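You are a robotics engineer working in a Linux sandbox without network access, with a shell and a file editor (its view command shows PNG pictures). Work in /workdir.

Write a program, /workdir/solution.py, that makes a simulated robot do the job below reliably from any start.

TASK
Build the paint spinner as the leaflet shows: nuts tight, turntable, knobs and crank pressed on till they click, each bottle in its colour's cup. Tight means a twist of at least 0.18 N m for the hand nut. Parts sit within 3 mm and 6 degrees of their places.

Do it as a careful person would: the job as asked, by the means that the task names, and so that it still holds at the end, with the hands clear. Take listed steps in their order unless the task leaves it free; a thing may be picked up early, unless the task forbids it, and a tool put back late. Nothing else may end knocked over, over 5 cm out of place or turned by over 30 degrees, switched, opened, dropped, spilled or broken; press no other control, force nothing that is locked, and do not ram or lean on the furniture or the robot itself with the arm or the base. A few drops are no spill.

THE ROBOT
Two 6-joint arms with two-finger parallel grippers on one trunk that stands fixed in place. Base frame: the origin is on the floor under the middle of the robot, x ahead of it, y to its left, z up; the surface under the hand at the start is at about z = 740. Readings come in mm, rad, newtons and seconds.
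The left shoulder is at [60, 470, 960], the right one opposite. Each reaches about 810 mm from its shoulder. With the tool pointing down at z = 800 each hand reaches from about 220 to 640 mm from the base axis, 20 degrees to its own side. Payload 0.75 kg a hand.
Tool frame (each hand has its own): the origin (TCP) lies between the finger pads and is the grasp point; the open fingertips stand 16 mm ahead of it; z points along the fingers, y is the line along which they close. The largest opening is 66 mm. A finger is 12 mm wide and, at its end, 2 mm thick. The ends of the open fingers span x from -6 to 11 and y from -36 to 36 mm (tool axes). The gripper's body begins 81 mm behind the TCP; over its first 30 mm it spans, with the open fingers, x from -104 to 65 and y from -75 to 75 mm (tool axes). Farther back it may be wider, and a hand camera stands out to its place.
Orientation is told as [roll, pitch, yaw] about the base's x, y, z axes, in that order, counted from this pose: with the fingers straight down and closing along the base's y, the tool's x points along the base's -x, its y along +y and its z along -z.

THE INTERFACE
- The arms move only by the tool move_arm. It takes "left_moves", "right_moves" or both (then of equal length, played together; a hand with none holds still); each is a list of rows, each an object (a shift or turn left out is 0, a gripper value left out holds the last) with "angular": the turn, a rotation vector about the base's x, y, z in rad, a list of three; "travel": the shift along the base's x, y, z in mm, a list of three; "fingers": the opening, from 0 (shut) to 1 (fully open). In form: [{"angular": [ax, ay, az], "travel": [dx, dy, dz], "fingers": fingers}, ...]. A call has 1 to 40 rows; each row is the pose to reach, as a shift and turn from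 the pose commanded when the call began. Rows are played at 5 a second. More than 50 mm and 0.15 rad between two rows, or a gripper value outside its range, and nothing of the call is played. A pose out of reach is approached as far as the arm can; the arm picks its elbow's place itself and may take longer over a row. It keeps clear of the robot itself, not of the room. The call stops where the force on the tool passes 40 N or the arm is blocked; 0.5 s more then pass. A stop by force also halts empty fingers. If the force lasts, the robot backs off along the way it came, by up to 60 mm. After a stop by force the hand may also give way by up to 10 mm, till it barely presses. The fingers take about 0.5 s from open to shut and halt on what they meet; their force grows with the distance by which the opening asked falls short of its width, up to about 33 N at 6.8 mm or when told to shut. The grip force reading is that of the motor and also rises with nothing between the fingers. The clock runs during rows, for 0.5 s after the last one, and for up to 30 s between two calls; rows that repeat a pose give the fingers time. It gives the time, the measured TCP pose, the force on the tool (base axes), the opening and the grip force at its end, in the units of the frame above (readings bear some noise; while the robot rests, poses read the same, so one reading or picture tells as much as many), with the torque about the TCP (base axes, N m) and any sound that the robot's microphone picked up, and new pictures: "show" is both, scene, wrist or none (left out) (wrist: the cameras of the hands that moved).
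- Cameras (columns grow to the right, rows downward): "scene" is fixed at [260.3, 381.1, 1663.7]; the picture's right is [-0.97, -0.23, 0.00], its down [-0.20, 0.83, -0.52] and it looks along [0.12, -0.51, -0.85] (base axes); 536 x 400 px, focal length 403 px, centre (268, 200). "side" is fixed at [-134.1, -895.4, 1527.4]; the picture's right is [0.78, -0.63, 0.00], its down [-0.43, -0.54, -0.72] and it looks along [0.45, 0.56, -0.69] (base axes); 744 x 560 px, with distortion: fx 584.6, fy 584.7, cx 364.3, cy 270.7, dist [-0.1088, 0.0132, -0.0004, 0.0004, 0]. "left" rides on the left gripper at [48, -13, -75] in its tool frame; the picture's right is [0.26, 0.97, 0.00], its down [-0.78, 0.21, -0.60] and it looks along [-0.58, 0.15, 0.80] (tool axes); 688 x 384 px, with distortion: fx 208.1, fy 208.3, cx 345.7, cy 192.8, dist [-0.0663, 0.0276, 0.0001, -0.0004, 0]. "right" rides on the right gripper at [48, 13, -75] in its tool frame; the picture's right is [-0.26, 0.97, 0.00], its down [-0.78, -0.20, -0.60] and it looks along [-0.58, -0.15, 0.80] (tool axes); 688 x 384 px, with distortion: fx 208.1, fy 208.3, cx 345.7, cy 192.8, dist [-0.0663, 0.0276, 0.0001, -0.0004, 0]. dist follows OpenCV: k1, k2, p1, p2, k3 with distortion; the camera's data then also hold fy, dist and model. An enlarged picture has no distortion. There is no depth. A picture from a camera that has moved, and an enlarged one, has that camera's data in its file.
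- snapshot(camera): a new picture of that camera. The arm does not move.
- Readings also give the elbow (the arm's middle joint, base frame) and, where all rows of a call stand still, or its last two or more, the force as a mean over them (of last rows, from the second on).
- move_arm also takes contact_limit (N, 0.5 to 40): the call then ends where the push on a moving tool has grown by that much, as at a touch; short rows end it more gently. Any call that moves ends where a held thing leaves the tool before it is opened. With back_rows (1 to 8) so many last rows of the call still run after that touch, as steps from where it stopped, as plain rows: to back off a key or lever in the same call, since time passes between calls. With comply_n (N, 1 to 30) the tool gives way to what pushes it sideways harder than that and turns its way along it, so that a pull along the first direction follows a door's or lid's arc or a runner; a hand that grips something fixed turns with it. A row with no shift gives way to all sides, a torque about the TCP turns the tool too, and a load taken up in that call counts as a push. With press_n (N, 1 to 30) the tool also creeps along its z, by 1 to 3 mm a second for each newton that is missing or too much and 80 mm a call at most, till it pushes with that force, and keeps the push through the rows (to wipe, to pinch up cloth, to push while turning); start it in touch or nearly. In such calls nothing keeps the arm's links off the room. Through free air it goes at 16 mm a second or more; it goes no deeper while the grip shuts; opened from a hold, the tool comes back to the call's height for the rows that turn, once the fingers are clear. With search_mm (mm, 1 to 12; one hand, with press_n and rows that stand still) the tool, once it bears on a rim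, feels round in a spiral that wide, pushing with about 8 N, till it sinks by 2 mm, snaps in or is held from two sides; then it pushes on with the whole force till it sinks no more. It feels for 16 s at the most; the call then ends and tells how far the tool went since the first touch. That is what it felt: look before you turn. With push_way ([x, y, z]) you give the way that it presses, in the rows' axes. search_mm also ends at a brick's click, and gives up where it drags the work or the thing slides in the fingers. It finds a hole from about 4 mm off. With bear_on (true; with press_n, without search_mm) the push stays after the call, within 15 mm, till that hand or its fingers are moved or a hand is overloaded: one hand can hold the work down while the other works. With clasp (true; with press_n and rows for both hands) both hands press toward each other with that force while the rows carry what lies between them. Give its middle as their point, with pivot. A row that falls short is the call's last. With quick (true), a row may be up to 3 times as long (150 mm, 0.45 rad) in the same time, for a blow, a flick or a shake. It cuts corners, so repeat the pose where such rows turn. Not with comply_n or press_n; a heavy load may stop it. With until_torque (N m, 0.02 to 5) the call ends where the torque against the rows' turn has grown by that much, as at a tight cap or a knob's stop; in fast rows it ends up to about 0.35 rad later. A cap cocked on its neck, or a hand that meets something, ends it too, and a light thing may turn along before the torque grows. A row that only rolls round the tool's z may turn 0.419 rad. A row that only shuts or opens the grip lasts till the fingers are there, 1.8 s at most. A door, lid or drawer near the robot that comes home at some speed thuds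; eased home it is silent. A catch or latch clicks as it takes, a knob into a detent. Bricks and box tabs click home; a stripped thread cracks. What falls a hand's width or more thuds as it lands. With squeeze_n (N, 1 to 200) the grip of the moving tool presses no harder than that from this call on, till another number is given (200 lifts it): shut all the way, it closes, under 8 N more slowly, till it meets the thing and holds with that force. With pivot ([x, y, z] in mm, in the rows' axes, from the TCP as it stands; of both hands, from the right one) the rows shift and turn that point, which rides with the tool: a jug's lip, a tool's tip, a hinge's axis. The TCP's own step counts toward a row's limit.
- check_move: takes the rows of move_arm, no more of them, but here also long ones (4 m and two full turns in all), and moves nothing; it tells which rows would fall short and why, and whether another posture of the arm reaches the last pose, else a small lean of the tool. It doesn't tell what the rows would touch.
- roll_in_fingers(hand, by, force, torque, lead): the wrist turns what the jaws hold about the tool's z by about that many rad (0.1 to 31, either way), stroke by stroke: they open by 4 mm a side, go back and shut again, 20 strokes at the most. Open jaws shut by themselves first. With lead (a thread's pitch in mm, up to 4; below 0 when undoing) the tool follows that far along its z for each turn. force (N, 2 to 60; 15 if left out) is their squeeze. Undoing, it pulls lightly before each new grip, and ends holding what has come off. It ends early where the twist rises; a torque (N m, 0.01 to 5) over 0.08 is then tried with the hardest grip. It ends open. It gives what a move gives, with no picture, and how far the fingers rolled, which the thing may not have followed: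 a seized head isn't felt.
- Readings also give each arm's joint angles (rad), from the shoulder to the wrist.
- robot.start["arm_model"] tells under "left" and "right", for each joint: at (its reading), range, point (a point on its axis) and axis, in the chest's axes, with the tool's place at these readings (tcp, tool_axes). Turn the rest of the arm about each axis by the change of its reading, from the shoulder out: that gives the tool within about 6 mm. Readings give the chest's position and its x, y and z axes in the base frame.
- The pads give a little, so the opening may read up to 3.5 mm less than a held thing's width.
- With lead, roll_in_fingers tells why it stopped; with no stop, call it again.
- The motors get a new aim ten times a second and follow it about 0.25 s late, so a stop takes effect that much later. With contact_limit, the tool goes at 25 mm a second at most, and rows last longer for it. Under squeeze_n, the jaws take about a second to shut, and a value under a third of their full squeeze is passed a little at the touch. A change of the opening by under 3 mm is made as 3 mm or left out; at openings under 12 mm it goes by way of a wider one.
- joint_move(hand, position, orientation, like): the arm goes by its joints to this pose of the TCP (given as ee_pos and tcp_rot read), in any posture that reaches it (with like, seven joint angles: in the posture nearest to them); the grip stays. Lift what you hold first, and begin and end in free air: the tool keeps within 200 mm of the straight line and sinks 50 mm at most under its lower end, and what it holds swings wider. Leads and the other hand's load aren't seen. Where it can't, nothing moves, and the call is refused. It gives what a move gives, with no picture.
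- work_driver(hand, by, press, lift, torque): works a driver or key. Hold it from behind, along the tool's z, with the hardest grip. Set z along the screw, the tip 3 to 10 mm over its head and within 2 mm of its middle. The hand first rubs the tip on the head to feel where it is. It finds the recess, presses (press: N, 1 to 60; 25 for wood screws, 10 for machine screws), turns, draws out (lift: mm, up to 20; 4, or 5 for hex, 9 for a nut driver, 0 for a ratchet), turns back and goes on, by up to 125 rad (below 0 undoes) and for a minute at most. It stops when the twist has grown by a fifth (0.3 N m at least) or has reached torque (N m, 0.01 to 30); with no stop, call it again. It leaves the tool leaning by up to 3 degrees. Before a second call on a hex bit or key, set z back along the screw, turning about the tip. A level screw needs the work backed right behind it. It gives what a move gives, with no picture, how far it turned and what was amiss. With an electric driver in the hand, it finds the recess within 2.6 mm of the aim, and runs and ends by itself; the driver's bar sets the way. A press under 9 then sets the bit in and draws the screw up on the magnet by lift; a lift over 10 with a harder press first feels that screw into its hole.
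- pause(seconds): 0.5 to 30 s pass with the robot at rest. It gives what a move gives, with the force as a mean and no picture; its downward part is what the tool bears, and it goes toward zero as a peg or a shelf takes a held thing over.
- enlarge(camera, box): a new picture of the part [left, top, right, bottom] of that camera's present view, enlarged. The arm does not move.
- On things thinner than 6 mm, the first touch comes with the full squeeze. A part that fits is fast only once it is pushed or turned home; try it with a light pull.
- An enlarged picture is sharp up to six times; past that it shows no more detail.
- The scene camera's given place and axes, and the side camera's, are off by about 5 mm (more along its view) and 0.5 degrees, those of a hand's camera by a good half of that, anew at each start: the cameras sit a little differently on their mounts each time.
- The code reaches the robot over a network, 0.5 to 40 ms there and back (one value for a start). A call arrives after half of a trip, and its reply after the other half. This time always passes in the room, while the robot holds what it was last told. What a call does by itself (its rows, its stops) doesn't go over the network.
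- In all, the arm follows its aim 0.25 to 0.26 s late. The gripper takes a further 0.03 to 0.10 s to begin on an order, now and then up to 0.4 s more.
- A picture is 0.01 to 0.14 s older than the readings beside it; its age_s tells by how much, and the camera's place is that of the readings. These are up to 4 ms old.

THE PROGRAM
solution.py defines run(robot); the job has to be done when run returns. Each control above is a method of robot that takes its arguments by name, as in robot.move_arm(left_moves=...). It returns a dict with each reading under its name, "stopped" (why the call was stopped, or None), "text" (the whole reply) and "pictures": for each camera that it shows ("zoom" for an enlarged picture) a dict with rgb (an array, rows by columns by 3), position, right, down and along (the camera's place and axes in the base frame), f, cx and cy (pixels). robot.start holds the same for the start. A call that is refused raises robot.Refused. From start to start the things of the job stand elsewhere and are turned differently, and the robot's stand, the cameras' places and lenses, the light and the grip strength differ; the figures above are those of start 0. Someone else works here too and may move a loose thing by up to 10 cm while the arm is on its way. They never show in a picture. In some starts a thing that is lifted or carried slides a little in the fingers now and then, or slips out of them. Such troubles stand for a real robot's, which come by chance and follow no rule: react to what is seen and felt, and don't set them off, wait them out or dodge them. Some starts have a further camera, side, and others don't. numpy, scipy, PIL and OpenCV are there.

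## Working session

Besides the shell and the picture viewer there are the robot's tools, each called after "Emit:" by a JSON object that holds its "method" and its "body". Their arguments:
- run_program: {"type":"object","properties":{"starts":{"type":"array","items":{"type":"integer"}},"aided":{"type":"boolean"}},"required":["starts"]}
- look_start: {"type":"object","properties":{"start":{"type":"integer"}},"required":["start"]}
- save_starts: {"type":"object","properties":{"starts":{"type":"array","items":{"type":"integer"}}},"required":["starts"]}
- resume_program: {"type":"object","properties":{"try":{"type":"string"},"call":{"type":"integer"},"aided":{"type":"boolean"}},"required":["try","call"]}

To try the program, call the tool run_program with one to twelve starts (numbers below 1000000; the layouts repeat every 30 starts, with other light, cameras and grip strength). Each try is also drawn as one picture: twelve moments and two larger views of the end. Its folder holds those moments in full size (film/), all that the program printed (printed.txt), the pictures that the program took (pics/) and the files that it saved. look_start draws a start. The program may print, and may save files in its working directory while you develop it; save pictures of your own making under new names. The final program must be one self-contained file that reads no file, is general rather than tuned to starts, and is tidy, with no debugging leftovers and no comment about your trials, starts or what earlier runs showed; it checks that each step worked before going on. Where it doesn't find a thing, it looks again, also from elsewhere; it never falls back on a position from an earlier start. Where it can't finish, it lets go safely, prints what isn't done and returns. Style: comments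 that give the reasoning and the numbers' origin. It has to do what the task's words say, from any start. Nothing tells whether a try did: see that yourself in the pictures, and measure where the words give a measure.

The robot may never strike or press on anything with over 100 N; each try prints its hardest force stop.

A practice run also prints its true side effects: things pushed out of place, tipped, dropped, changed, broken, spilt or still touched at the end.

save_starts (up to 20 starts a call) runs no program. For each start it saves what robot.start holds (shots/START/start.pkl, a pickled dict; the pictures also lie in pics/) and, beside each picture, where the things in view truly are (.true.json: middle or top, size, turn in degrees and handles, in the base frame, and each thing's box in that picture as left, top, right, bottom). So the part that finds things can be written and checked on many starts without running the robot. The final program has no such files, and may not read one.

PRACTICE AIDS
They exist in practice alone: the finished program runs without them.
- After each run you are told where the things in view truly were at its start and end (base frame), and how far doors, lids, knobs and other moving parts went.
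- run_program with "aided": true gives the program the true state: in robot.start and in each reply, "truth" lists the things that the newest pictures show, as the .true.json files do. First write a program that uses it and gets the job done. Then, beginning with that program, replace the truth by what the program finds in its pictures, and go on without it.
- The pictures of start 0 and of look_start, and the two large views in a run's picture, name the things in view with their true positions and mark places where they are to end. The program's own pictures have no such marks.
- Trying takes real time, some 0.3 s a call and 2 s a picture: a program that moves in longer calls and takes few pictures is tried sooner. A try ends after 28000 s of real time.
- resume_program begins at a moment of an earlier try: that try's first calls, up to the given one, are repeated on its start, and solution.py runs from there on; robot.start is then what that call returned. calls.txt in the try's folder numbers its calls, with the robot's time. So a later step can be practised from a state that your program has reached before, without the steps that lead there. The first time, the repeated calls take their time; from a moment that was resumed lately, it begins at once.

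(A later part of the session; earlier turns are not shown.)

```bash
cd /workdir && wc -l src/*.py && cat src/ORDER
```

```text
   110 src/a_geom.py
   182 src/b_shape.py
   249 src/c_arm.py
   149 src/c_parts.py
   267 src/d_see.py
    85 src/e_cal.py
    50 src/f_start.py
   115 src/g_find.py
   142 src/h_room.py
   215 src/i_plan.py
   209 src/j_bench.py
   210 src/k_hands.py
   422 src/l_job.py
  2405 total
src/a_geom.py src/b_shape.py src/c_parts.py src/c_arm.py src/d_see.py src/e_cal.py src/f_start.py src/h_room.py src/g_find.py src/i_plan.py src/j_bench.py src/k_hands.py src/l_job.py
```

```bash
cd /workdir && cat src/l_job.py
```

```text
# ---------------------------------------------------------------------------------------------
# The job.
# ---------------------------------------------------------------------------------------------

CLICKS = ("turntable", "knob", "crank", "grip")
PECKED = ("grip", "bottle")         # a search that rubs would turn the crank, or tip a lightly held bottle
SEATED = 3.5                        # heights are known to about 2 mm, and no part can stick under 6 mm
ON_TEETH = 13.0                     # a gear that stands on another's teeth is 6 to 10 mm above its seat
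NUT_RUN, NUT_PITCH = 7.0, 1.0       # a nut drops on to its thread so far above its seat
LAST_STROKE = 0.4                   # rad: so little that the base, should it turn along, stays in place
TIGHT = 0.24                        # N m as read: the 0.18 asked for, and the 0.06 that the joints' friction may take
HARDEST = 0.31                      # at a little more, the fingers slip over the nut's lobes


def longest_run(good):
    """The start and the length of the longest stretch of true values round a ring."""
    edges = np.flatnonzero(np.diff(np.r_[0, good, good, 0]))
    return max(zip(edges[::2], edges[1::2] - edges[::2]), key=lambda run: run[1], default=(0, 0))


class Job(Builder):
    def peck(self, arm, step, goal):
        """Lowers the load at the likeliest places round the goal, one by one, till it enters.
        Returns how far above the goal it is held up."""
        places = np.c_[np.indices((17, 17)).reshape(2, -1).T / 2 - 4, np.zeros(17 ** 2)]
        chance, aim = np.exp(-(places ** 2).sum(1) / (2 * 1.6 ** 2)), goal      # sight is good to about 1.6 mm
        for _ in range(12):
            tried = (arm.tool - goal)[:3, 3] * (1, 1, 0)
            height = self.sink(arm, aim)
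            note("pecked", tried, height)
            if height < step.entry - 5:
                return height
            chance *= 0.1 + ramp(np.linalg.norm(places - tried, axis=1), 0.5, 2)
            aim = offset(goal, places[chance.argmax()])
            arm.move(raised(aim, height + 13), 8)
            arm.approach(raised(aim, height + 3), 10 * UPWARD, tries=2)
        raise Mishap("won't go on")

    def work_in(self, arm, step, goal):
        """Lowers the load toward its seat, and feels for the way on where it catches. A part that
        has entered and then jams is only held crooked: it slides home as soon as it is let go."""
        clicks, pecked = self.clicks(), step.kind.endswith(PECKED)
        height = self.peck(arm, step, goal) if pecked else self.sink(arm, goal)
        note("sunk", height, (arm.tool - goal)[:2, 3])
        seat_level = goal[2, 3] + np.clip(height - step.entry, 0, 4)        # a touch on the rim tells that best
        left = lambda: arm.tool[2, 3] - seat_level
        for _ in range(3):
            if (before := left()) > step.free and not pecked:
                arm.feel_round(3)
                note("searched", left())
            if left() > before - 1.5:
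                break
        if height > step.free and left() > step.entry - 20 and self.clicks() == clicks:
            self.check_load(arm)            # the hand also sinks when its load swings between the pads
            if tilt_of(arm.load.M) > 0.14:
                raise Mishap("has tipped in the fingers")
        if left() > max(step.free, step.entry - 8):
            raise Mishap("won't go on")
        if step.kind in MESHING:
            seat = pose(goal[:3, :3], raised(arm.tool, -left())[:3, 3]) @ arm.load.local
            for turn in np.radians((12, -12, 18, 6, -6)):
                if SEATED < left() < ON_TEETH:
                    turned = seat @ pose(rz(turn)) @ inv(arm.load.local)
                    arm.move(raised(arm.tool, 4), 4)            # else the other gear would turn along
                    arm.move(raised(turned, left()), 8)
                    self.sink(arm, turned)
                    note("turned", left())

    def lower_guard(self, arm, step, goal):
        """The guard tilts in the fingers sooner than hold the hand up, so only sight tells where
        it is: the spindle, and with it the collar, shows through its hole."""
        guard, hover = arm.load, step.entry + 3
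        self.sink(arm, raised(goal, hover), 0)
        for attempt in range(4):
            self.check_load(arm)
            view = arm.look(guard.M[:3, 3], 70)
            self.see_rider(view, self.fitted["spindle"])
            eye, collar = apply(inv(guard.M), [view.eye, apply(self.base.M, (SPINDLE_X, PIN_Y, BRIDGE_TOP + step.entry))])
            seen_at = lambda z: collar + (eye - collar) * (z - collar[2]) / (eye - collar)[2]
            note("collar", collar, seen_at(0), seen_at(step.entry))
            if attempt and np.linalg.norm(seen_at(step.entry)[:2]) < 2.2:
                return
            target = apply(guard.M, seen_at(0) if attempt else collar)      # a guard that isn't down lies on the collar
            if attempt:
                arm.move(raised(goal, hover + 5), 6)
                self.check_load(arm)
            goal = offset(goal, (target - (goal @ guard.local)[:3, 3]) * (1, 1, 0))
            arm.approach(raised(goal, hover), 8 * UPWARD, within=0.6)
            note("sunk", self.sink(arm, goal, 1), (arm.tool - goal)[:2, 3])
        raise Mishap("won't go on")

    def press(self, arm, clicks):
        """Pushes down ever harder till there are more clicks than these, or the robot would soon stop."""
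        for force in (12, 17, 21, 24, 27, 29, 31, 31):
            if self.clicks() == clicks:
                arm.push(force)
        note("pressed", arm.force, arm.clicks)
        arm.bear(4)

    def press_with_tips(self, part, clicks):
        """Presses on the middle of a part's top with shut fingers."""
        X, room = part.shape.points, self.room(part)
        top = apply(part.M, UPWARD * X[np.hypot(X[:, 0], X[:, 1]) < 3, 2].max())
        tools = np.array([pose(hand_axes(k * SPIN, lean), top) @ shift(-1, 0, -TIP)
                          for lean in (0, 0.17, 0.35, 0.52) for k in range(len(SPINS))])
        costs = np.array([effort(arm, room, tools, 0) + 15 * (1 + tools[:, 2, 2]) for arm in self.arms])
        k, best = np.unravel_index(costs.argmin(), costs.shape)
        arm, hold = self.use(self.arms[k]), inv(part.M) @ tools[best]
        self.travel(arm, raised(part.M @ hold, 35), WIDE_OPEN)
        self.see_host(arm, part, top)
        arm.fingers(0, 20)
        arm.approach(raised(part.M @ hold, 8), 10 * UPWARD)
        self.sink(arm, part.M @ hold, 6)
        self.press(arm, clicks)
        arm.move(raised(arm.tool, 35), 8)
        arm.fingers(WIDE_OPEN)

    def seat_of(self, part, step):
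        """The pose of a part on its seat, turned as it is now; for a nut, at the top of its thread."""
        turn = heading((inv(self.base.M) @ part.M)[:3, 0]) * (step.kind != "bridge")
        return pose(self.base.M[:3, :3] @ rz(turn),
                    apply(self.fitted[step.host].M, step.seat) + UPWARD * NUT_RUN * (step.kind == "nut"))

    def height_seen(self, arm, part, step):
        """How far above its seat a part is seen that the hand has let go; infinite if it isn't there."""
        shape, most = part.shape, max((part.M - self.seat_of(part, step))[2, 3], 0)
        for again in (False, True):
            if again:
                self.look_from_above(self.use(arm), part.middle, 170 + shape.size / 3)
                self.see_base(arm.look())
                most = step.entry
            seat, others, tried = self.seat_of(part, step), self.in_front(part), []
            view = arm.look(apply(raised(seat, most / 2), shape.middle), 1.1 * shape.size + 25 + most / 2)
            for height in np.arange(0, most + 2, 3):
                M = sharpen([view], shape, raised(seat, height), belief((0.01, 0.01, 0.1), 1), others)
                tried.append((merit_of([view], shape, M, others, 0.2) - 0.05 * (height > 0), M))
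            merit, M = max(tried, key=lambda t: t[0])
            miss = difference(M, seat)
            note("seen on seat", merit, miss[3:], np.degrees(miss[:3]), np.array([t[0] for t in tried])); overlay(view, [(shape, M)], "seat " + part.kind, others)
            if merit > FAIR_FIT and np.linalg.norm(miss[3:5]) < 3 and np.linalg.norm(miss[:2]) < min(0.1, 8 / shape.size):
                part.put(M, self.base)
                if miss[5] < SEATED or again:
                    return miss[5]
        return np.inf

    def comes_free(self, arm):
        """Lifts the load a little, unless it has left the hand or sticks where it is."""
        if arm.lost_load():
            return False
        before = arm.tool
        arm.move(raised(before, 15), 5)
        if arm.force[2] > -1.5 * TOUCH:
            return True
        arm.move(before, 5)
        return False

    def insert(self, arm, step):
        """Brings the load on to its seat, or well on the way, and lets it go."""
        goal, clicks = self.bring_over(arm, step), self.clicks()
        note("over", (arm.tool - goal)[:3, 3], np.degrees(difference(arm.tool, goal)[:3]))
        try:
            if step.kind == "dish":
                self.sink(arm, goal, 0.5)
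                self.check_load(arm)
            elif step.kind == "guard":
                self.lower_guard(arm, step, goal)
            else:
                self.work_in(arm, step, goal)
            if step.kind in CLICKS:
                self.press(arm, clicks)
        except Mishap as mishap:
            note("insert:", mishap)
            if self.clicks() == clicks and self.comes_free(arm):
                raise
        self.let_go(arm, self.base)

    def bring_home(self, part, step, arm, hold, clicks):
        """Checks that a part which has been let go is on its seat, and helps it on where it isn't."""
        for attempt in range(4):
            height = self.height_seen(arm, part, step)
            if self.clicks() > clicks if step.kind in CLICKS and attempt < 2 else height < SEATED:
                if step.kind in CLICKS and self.clicks() == clicks:
                    print(f"The {step.kind} is pressed on and looks seated, but no click was heard.")
                part.put(self.seat_of(part, step), self.base)
                return
            if height > step.entry or GRIPS[step.kind].radius or attempt == 3:
                break
            if step.kind in CLICKS:
                self.press_with_tips(part, clicks)
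            else:
                self.grasp(arm, part, hold)
                self.work_in(arm, step._replace(free=SEATED) if attempt else step, raised(arm.tool, -height))
                self.let_go(arm, self.base)
        part.put(part.M, None)
        raise Mishap("isn't on its seat")

    def clicks(self):
        return sum(arm.clicks for arm in self.arms)

    def stroke_for(self, nut, seat):
        """The arm, the hold and the range of turns about the post that give the longest stroke."""
        G, own = holds("nut")
        G, room, options = raised(G, 1.5) @ shift(x=1), self.room(nut), []
        turns = np.array([pose(rz(a)) for a in np.radians(range(0, 360, 5))])
        for arm in self.arms:
            poses = (seat @ turns)[None] @ G[:, None]
            good = (effort(arm, room, poses, opening_for("nut"), 40) < 4.5) & (arm.joints_for(poses.reshape(-1, 4, 4))[:, 4] > 0.4).reshape(len(G), -1)
            for hold, cost, (first, count) in zip(G, own, map(longest_run, good)):
                middle, half = np.radians(5 * (first + (count - 1) / 2)), min(np.radians(5 * (count - 1) / 2), 2.3)
                options.append((half / (1 + cost), arm, hold, middle + half, middle - half))
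        best = max(options, key=lambda option: option[0])
        if best[3] - best[4] < 0.4:
            raise Failure("no hand can turn the nut")
        return best[1:]

    def run_down(self, arm, path):
        """A light stroke, till the nut resists. Returns the share of it that was made."""
        if arm.follow(path, learn=False, until_torque=0.12):
            return 1.0
        return np.linalg.norm(np.array(path) - arm.q, axis=1).argmin() / len(path)

    def wrench(self, arm, turned_by, axis):
        """A short, hard stroke in steps that each add no more twist than is missing. Returns the twist reached."""
        angle, twists = 0.0, [0.0] * 5
        while angle < LAST_STROKE and np.mean(twists[-5:]) < HARDEST:
            more = np.clip(HARDEST + 0.08 - twists[-1], 0.02, 0.3) / STIFFNESS[5]
            arm.send([arm.command + turned_by(angle + more) - turned_by(angle)] * 2)
            angle += more
            twists.append(arm.twist_about(axis))
        note("wrench", angle, np.array(twists))
        return np.convolve(twists, np.ones(5) / 5).max()        # one reading alone is off by up to 0.1 N m

    def tighten(self, nut, step):
        """Screws a nut down, stroke by stroke. Each stroke begins with the same approach from
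        above, so that the joints' friction doesn't let the hand wander."""
        arm, hold, start, end = self.stroke_for(nut, self.base.M @ shift(*step.seat))
        note("strokes", arm.side, np.degrees(tilt_of(hold @ pose(DOWN))), hold[:3, 3], start, end)
        opening, place, turned, snug = opening_for("nut"), np.array(step.seat), 0.0, False
        proof, lift = 0, 2.0 * (hold[2, 2] < -0.99)      # upright fingers come nearest to the bridge
        thread = lambda a: pose(rz(a), (0, 0, a * NUT_PITCH / 2 / np.pi))
        tool = lambda a: raised(self.base.M @ pose(rz(a), place), lift + max(NUT_RUN - thread(turned)[2, 3], 0) / 2) @ hold
        self.travel(self.use(arm), raised(tool(start), 30), opening)
        self.see_host(arm, self.base, nut.middle)
        self.see([arm.look(nut.middle, 55)], nut, belief((0.004, 0.004, 0.3), (2, 2, 0.5)))
        place[:2] = nut.local[:2, 3]
        for _ in range(int(2 * np.pi * (NUT_RUN + 4) / NUT_PITCH / (start - end)) + 30):
            first = min((start + end + LAST_STROKE) / 2, start) if snug else start
            arm.swing_to(arm.joints_for(raised(tool(first), 26)))
            self.see_base(arm.look())
            try:
                arm.approach(raised(tool(first), 16), 10 * UPWARD, within=1.5, tries=2)
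                arm.move(tool(first), 5)
                arm.fingers(0, 33 if snug else 8)
                if abs(arm.width - GRIPS["nut"].width + 0.5) > 2:
                    raise Mishap("wasn't between the fingers")
                frame = arm.tool @ inv(hold)
                note("gripped", (arm.tool - tool(first))[:3, 3], arm.width)
                turned_by = lambda a: arm.joints_for(frame @ thread(-a) @ hold)
                if snug:
                    twist = self.wrench(arm, turned_by, frame[:3, 3])
                    snug = twist > 0.1
                else:
                    share = self.run_down(arm, [turned_by(a) for a in np.linspace(0, start - end, int((start - end) / 0.12) + 2)])
                    turned, twist, snug = turned + share * (start - end), 0, share < 1
                    lift = min(lift + (arm.force[2] > TOUCH - 1), 4.5)        # the fingertips scrape on the bridge
                    note("stroke", turned, arm.twist_about(frame[:3, 3]), arm.width, (arm.tool @ inv(hold) - frame)[:3, 3], arm.force)
            except Mishap as mishap:
                note("mishap", mishap)
                twist = 0
            if twist:
                arm.send([arm.command - arm.lead_for(twist=-twist)] * 2)
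            arm.fingers(opening)
            arm.move(raised(arm.tool, 26), 8)
            proof += int(twist >= TIGHT) + int(twist >= HARDEST)
            if proof >= 3:              # two strokes at least have found it tight
                nut.local = shift(*place)
                self.see_base(arm.look())
                return
        raise Failure("the nut doesn't get tight")

    def route(self, step, part, avoid, *without):
        """The first move on a part's way to its seat, were these other parts not there."""
        room, seats = self.room(part, *without), seats_for(step, self.fitted[step.host].M, self.base.M)
        askew = part.shape.size < 45 and 0.1 < tilt_of(part.M) < 1.45       # only the table makes it truly level
        return plan(self.arms, part, room, self.usable, lambda arm, G: seat_costs(arm, room, step, seats, G).min(1),
                    2 * DETOUR * askew, avoid)

    def make_way(self, step, part, avoid):
        """Puts another loose part aside, the smallest that opens a way for this one."""
        loose = [other for other in self.parts if other.carrier is None and other is not part]
        for other in sorted(loose, key=lambda other: other.shape.size):
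            if way := self.route(step, part, avoid, other):
                self.locate(other)
                needed = [other.points] + [apply(M, part.shape.points) for M in (part.M, way.stop) if M is not None]
                elsewhere = self.usable & (distance_to(np.any([footprint(X) for X in needed], axis=0)) > 20)
                if move := plan(self.arms, other, self.room(other), elsewhere, lambda arm, G: np.zeros(len(G)), np.inf):
                    note("make way", other.kind, move.arm.side, move.stop[:3, 3])
                    self.take(move.arm, other, move.hold)
                    return self.set_down(move.arm, [move.stop])
        raise Mishap("is out of reach")

    def fetch(self, step, part, avoid):
        """Gets a part into a hand in a hold that suits its seat, by way of stops if need be."""
        self.empty_hands()
        for _ in range(5):
            self.locate(part)
            move = self.route(step, part, avoid)
            if not move:
                self.make_way(step, part, avoid)
                continue
            note("plan", step.kind, move.cost, move.arm.side, np.degrees(tilt_of(part.M)), np.degrees(tilt_of(move.hold @ pose(DOWN))),
                 move.hold[:3, 3], move.stop if move.stop is None else move.stop[:3, 3])
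            avoid.append(part.M @ move.hold)
            self.take(move.arm, part, move.hold)
            avoid.pop()
            if move.stop is None:
                return
            self.set_down(move.arm, [move.stop])
        raise Mishap("was put down again and again")

    def back_off(self):
        """Notes what has fallen out of a hand, and takes the hands and their loads clear of the work."""
        for arm in self.arms:
            part = arm.load
            if part and arm.lost_load():
                arm.load = None
                part.put(raised(part.M, MAT - part.M[2, 3]), None)
            if arm.tool[2, 3] < PLATE + 130:
                if not arm.load:
                    arm.fingers(arm.width + 6)
                arm.move(offset(arm.tool, (20 if arm.load else 35) * way_out(arm.tool)), 6)

    def empty_hands(self):
        """Puts any load down on a free spot, or where it came from."""
        for arm in self.arms:
            if arm.load:
                self.set_down(arm, [self.taken_from] + stops_for(arm.load, self.taken_from, self.room(), self.usable))

    def recover(self, regrip):
        """Takes stock after a mishap. A part that is still held stays so, unless regrip."""
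        self.back_off()
        arm = next((arm for arm in self.arms if arm.load), self.nearer_arm(self.base.middle))
        if arm.load:
            try:
                self.check_load(arm)
            except Mishap:
                regrip = True
            if regrip:
                self.empty_hands()
        self.find_base_again(self.use(arm))

    def persist(self, kind, action):
        """Tries an action on a part till it ends without a mishap."""
        for attempt in range(8):
            try:
                if attempt:
                    self.recover(attempt % 2 == 0)
                return action()
            except Mishap as mishap:
                note("mishap", mishap)
                failure = Failure(f"the {kind}: {mishap}")
        raise failure

    def choose(self, step):
        """The nearest loose part for this step. One that the survey missed is looked for now."""
        seat = apply(self.fitted[step.host].M, step.seat)
        loose = [part for part in self.parts if part.kind == step.kind and part.carrier is None]
        if loose:
            return min(loose, key=lambda part: np.linalg.norm(part.middle - seat))
        part = Part(step.kind, self.base.M @ shift(x=300))
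        self.locate(part)
        self.heights[(distance_to(footprint(part.points)) < 25) & (self.heights > PEG_TOP)] = MAT
        self.parts.append(part)
        return part

    def carry_out(self, step):
        part, avoid, last = self.choose(step), [], None

        def fit_part():
            nonlocal last
            if part.carrier is None:
                self.fetch(step, part, avoid)
            if part.carrier is not self.base:
                last = part.carrier, inv(part.local), self.clicks()
                self.insert(part.carrier, step)
            self.bring_home(part, step, *last)

        self.persist(step.kind, fit_part)
        self.fitted[step.kind] = part
        if step.kind == "nut":
            self.persist(step.kind, lambda: self.tighten(part, step))

    def steps(self):
        """The leaflet's steps. It leaves the bottles' order free: the hand doesn't have to reach over one."""
        reach = lambda step: min(np.linalg.norm(apply(self.base.M, step.seat) - shoulder) for shoulder in SHOULDER.values())
        return STEPS[:-len(CUPS)] + sorted(STEPS[-len(CUPS):], key=reach, reverse=True)

    def withdraw(self):
        """Leaves the hands empty and clear of the work."""
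        self.back_off()
        self.empty_hands()
        self.park(*self.arms)


def run(robot):
    job, to_do = Job(robot), list(STEPS)
    try:
        job.survey()
        to_do = job.steps()
        while to_do:
            job.carry_out(to_do[0])
            to_do.pop(0)
        print("The paint spinner is built.")
    except (Failure, Mishap, robot.Refused) as trouble:
        print(f"Stopped: {trouble}. Not done: {', '.join(step.kind for step in to_do)}.")
    for _ in range(3):
        try:
            return job.withdraw()
        except (Mishap, robot.Refused) as trouble:
            print(f"The hands aren't clear yet: {trouble}.")
```

```bash
cd /workdir && cat src/k_hands.py
```

```text
# ---------------------------------------------------------------------------------------------
# Taking parts, setting them down and bringing them to their seats.
# ---------------------------------------------------------------------------------------------

def way_out(tool):
    """The direction in which the open fingers slide off a part: as near to upward as their pads allow."""
    return unit(UPWARD - tool[:3, 1] * tool[2, 1])


MESHING = ("double gear", "spindle")
OVER = {"bridge": 9.5, "guard": 18}     # these first pass loosely over the spindle, so much higher up
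PLATE_RIM = box_points((-154, -84, 0), (154, 84, 1), 40)[::2]


class Builder(Bench):
    def __init__(self, robot):
        super().__init__(robot)
        self.taken_from = self.taken_with = None        # the poses of the last part and of the tool that lifted it

    def grasp(self, arm, part, hold):
        """Shuts the fingers on a part."""
        grip, opening = GRIPS[part.kind], opening_for(part.kind)
        out = way_out(part.M @ hold)
        self.travel(self.use(arm), offset(part.M @ hold, 35 * out), opening)
        before = part.M
        view = arm.look(part.middle, 1.1 * part.shape.size + 35)
        prior = resting_belief(0.005, 1.5) if part.shape.size < 80 else resting_belief(0.03)
        if self.see([view], part, prior, resting_belief(0.05, 5), 14) < GOOD_FIT:
            raise Mishap("isn't where it was")
        if part.kind not in NOT_ROUND:              # a round part's turn about its axis doesn't matter
            hold = pose(rz(-heading((inv(before) @ part.M)[:3, 0]))) @ hold
        goal = part.M @ hold
        arm.approach(offset(goal, 22 * out), 10 * out, within=1.0, tries=2)
        short = lambda: (arm.tool - goal)[:3, 3] @ out
        arm.move(goal, 5)
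        if short() > 2 and arm.force[2] < 5:
            arm.move(goal, 5)
        if short() > 5:
            raise Mishap("blocked the fingers")
        arm.fingers(0, grip.squeeze)
        if abs(arm.width - grip.width + 1) > 3:
            arm.fingers(opening)
            raise Mishap("wasn't between the fingers")
        arm.load = part
        part.put(part.M, arm)

    def take(self, arm, part, hold):
        """Picks a part up and measures how it sits in the hand."""
        self.grasp(arm, part, hold)
        self.taken_from, self.taken_with = part.M, arm.tool
        arm.move(raised(arm.tool, 8), 4)
        arm.move(raised(arm.tool, 22), 10)
        self.check_load(arm)

    def check_load(self, arm):
        """Measures how the load sits in the hand."""
        part, tool = arm.load, arm.tool
        view = arm.look(part.middle, 1.1 * part.shape.size + 20)
        pads = tool[:3, :3], apply(tool, (0, 0, 8)) - part.M[:3, 3]
        prior = belief(0.006 if part.shape.size < 45 else 0.03, (2.5, 1.5, 2), *pads)
        swung = [tool @ shift(z=9) @ pose(ry(a)) @ shift(z=-9) @ part.local for a in (-0.9, -0.6, -0.3, 0.3, 0.6, 0.9)]
        slid = [raised(part.M, -far) for far in (7, 14, 21)]
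        if self.see([view], part, prior, belief((0.1, 0.25, 0.1), (4, 1.5, 5), *pads), 0, FAIR_FIT, swung + slid) < FAIR_FIT:
            raise Mishap("can't be seen in the hand")
        if GRIPS[part.kind].radius:                 # by convention, a wall is held on the part's +y
            part.local = part.local @ pose(rz(heading(inv(part.local)[:3, 3]) - np.pi / 2))
        if part.kind == "grip":
            self.check_ends(view, part)

    def let_go(self, arm, carrier):
        part, arm.load = arm.load, None
        part.put(part.M, carrier)
        arm.fingers(opening_for(part.kind))
        arm.move(offset(arm.tool, 25 * way_out(arm.tool)), 8)

    def sink(self, arm, goal, past=3.0):
        """Lowers the hand toward a pose in short stretches, which the soft joints turn into a push
        of 15 N at the most. Returns how far above the pose it is held up."""
        height = arm.tool[2, 3] - goal[2, 3]
        for _ in range(20):
            before, aim = height, max(height - 7, -past)
            arm.move(raised(goal, aim), 3.5)
            height = arm.tool[2, 3] - goal[2, 3]
            if height < 1 - past or (arm.force[2] >= TOUCH and height > min(aim + 2, before - 1)):
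                break
        return height

    def set_down(self, arm, stops):
        """Puts the load down in the handiest of these poses. If it sits too badly in the hand for
        any, the hand goes back to where it took it."""
        part, room = arm.load, self.room()
        tools = np.concatenate([alike(part.kind, M) for M in stops]) @ inv(part.local)
        cost = effort(arm, room, raised(tools, 2), opening_for(part.kind))
        if cost.min() == np.inf:
            cost = effort(arm, room, raised(tools, 8), opening_for(part.kind), 20)
        goal = tools[cost.argmin()] if cost.min() < np.inf else self.taken_with
        self.travel(arm, raised(goal, 25))
        self.sink(arm, goal, 6 if part.kind != "dish" else 0)
        self.let_go(arm, None)

    def sight_pose(self, arm, goal, X):
        """The nearest pose to one above the goal from which the camera sees the place X, and a
        good part of the base, past the fingers and their load."""
        marks = np.r_[X + np.r_[14 * SPINS[::4, :3, 0], [(0, 0, -12)]], apply(self.base.M, PLATE_RIM)]
        offsets = [np.r_[far * rz(a)[:2, 0], up] for far in (0, 20, 35, 50, 70, 90, 115) for up in (0, 20, 45)
                   for a in (np.radians(range(0, 360, 30)) if far else [0])]
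        poses = np.array([offset(goal, d) for d in sorted(offsets, key=np.linalg.norm)])
        good = within_range(arm.joints_for(poses))
        good &= self.room().clearance(raised(poses, -4), self.moving_points(arm)) > 3
        fingers = finger_shape(arm.width)
        near = [(part.shape, part.M) for part in self.things(arm.load)
                if part.carrier is self.base and np.linalg.norm(part.middle - X) < 130]
        best = []
        for M in poses[good]:
            camera = M @ arm.mount
            eye, seen = camera[:3, 3], apply(inv(camera), marks)
            rays, far = unit(marks - eye), np.linalg.norm(marks - eye, axis=1)
            shown = (abs(seen[:, :2]) < seen[:, 2:] * (1.2, 0.75)).all(1)
            for shape, N in [(fingers, M), (arm.load.shape, M @ arm.load.local)] + near:
                shown &= shape.hit(apply(inv(N), eye), rays @ N[:3, :3]) > far - 22
            best.append((shown[:7].mean() + min(shown[7:].mean(), 0.25), M))
            if best[-1][0] >= 1.25:
                break
        return max(best, key=lambda b: b[0], default=(0, raised(goal, 45)))[1]

    def assembly(self):
        """The base and the large parts on it as one shape, and what may hide them."""
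        riders = [self.fitted[kind] for kind in ("bridge", "guard") if kind in self.fitted]
        others = [(part.shape, part.M) for part in self.things(self.base, *riders)
                  if np.linalg.norm(part.middle - self.base.middle) < 300]
        return Group([(BASE, np.eye(4))] + [(part.shape, part.local) for part in riders]), others

    def see_base(self, view, guesses=None):
        """Measures the base anew: it is light, and slides at every sideways push."""
        whole, others = self.assembly()
        found = []
        for (turn, place, rounds), guess in product(((0.03, 6, (6,)), (0.1, 15, COARSE), (0.2, 40, (60, 40) + COARSE)),
                                                    guesses or [self.base.M]):
            prior, level = belief((0.006, 0.006, turn), (place, place, 1.5)), pose(rz(heading(guess[:3, 0])), (*guess[:2, 3], PLATE))
            M = sharpen([view], whole, fit([view], whole, level, prior, rounds, others)[0], prior, others)
            found.append((merit_of([view], whole, M, others, 0.15), M))
            if found[-1][0] > 0.7:
                break
        merit, M = max(found, key=lambda f: f[0])
        if merit < GOOD_FIT:
            raise Mishap("lost sight of the base")
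        self.base.put(M, None)
        return merit

    def find_base_again(self, arm):
        """Looks for the base from high up, to 120 mm and 35 degrees from where it was."""
        self.look_from_above(arm, self.base.middle, 400)
        view = arm.look(self.base.middle, 560)
        small = view.shrunk(int(np.ceil(view.scale(self.base.middle) / 0.25)))
        tried = [slide_into_place(small, self.assembly()[0], self.base.M @ pose(rz(a)), 120) for a in np.linspace(-0.6, 0.6, 13)]
        self.see_base(view, [self.base.M] + best_of(tried, 3))

    def see_rider(self, view, part):
        """Measures a part on the base. It can only turn there, so any shift is that of the base."""
        local, turn = part.local, (0.004, 0.004, 0.2 if part.kind == "crank" else 0.004)
        self.see([view], part, belief(turn, (1, 1, 0.7)), belief(turn, (3, 3, 0.7)), least=FAIR_FIT)
        seen = part.M
        part.local = local @ pose(rz(heading((inv(local) @ part.local)[:3, 0])))
        self.base.put(offset(self.base.M, (seen - part.M)[:3, 3]), None)

    def see_host(self, arm, host, X):
        """Measures the base and, most exactly near the place X, the part that takes the next one."""
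        views = [arm.look(), arm.look(X, 70)]
        self.see_base(views[0])
        if host is self.base:
            prior = belief((0.003, 0.003, 0.004), (1.2, 1.2, 0.8))
            host.put(fit(views, FITTINGS, host.M, prior, (4, 4, 3, 2), self.in_front(host))[0], None)
        else:
            self.see_rider(views[1], host)
        return views

    def meshing(self, arm, step, seat):
        """The seat, turned by under half a tooth so that the teeth fall between those of its mate."""
        mate = self.fitted["crank gear" if step.kind == "double gear" else "double gear"]
        self.see([arm.look(mate.middle, 125)], mate, belief((0.004, 0.004, 0.1), (0.4, 0.4, 0.4)))
        turn_of = lambda M: heading((inv(self.base.M) @ M)[:3, 0])
        wanted = np.pi / 10 - 3 * (turn_of(mate.M) - np.pi)
        return seat @ pose(rz(wrap(wanted - turn_of(seat), 2 * np.pi / arm.load.shape.tooth_count)))

    def bring_over(self, arm, step):
        """Takes the load to just above where it enters, by sight. Returns the tool's pose at the seat."""
        part, host = arm.load, self.fitted[step.host]
        seats = lambda: seats_for(step, host.M, self.base.M)
        costs = seat_costs(arm, self.room(), step, seats(), inv(part.local)[None])[0]
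        if costs.min() == np.inf:
            costs = seat_costs(arm, self.room(), step._replace(spare=0), seats(), raised(inv(part.local), 4)[None])[0]
        if costs.min() == np.inf:
            raise Mishap("sits badly in the hand")
        seat = seats()[0][costs.argmin()]
        clear = step.entry + OVER.get(step.kind, 0) + 3 - (seat[2, 3] - apply(host.M, step.seat)[2])
        X = apply(host.M, step.seat) + (0, 0, step.entry)
        if step.kind in OVER:
            X = apply(self.base.M, (SPINDLE_X, PIN_Y, 60))
        self.travel(arm, self.sight_pose(arm, raised(seat @ inv(part.local), clear + 8), X))
        self.see_host(arm, host, X)
        self.check_load(arm)
        seat = seats()[0][costs.argmin()]
        if step.kind in MESHING:
            seat = self.meshing(arm, step, seat)
        self.travel(arm, raised(seat @ inv(part.local), clear + 12))
        self.check_load(arm)
        arm.approach(raised(seat @ inv(part.local), clear), 10 * UPWARD)
        return seat @ inv(part.local)
```

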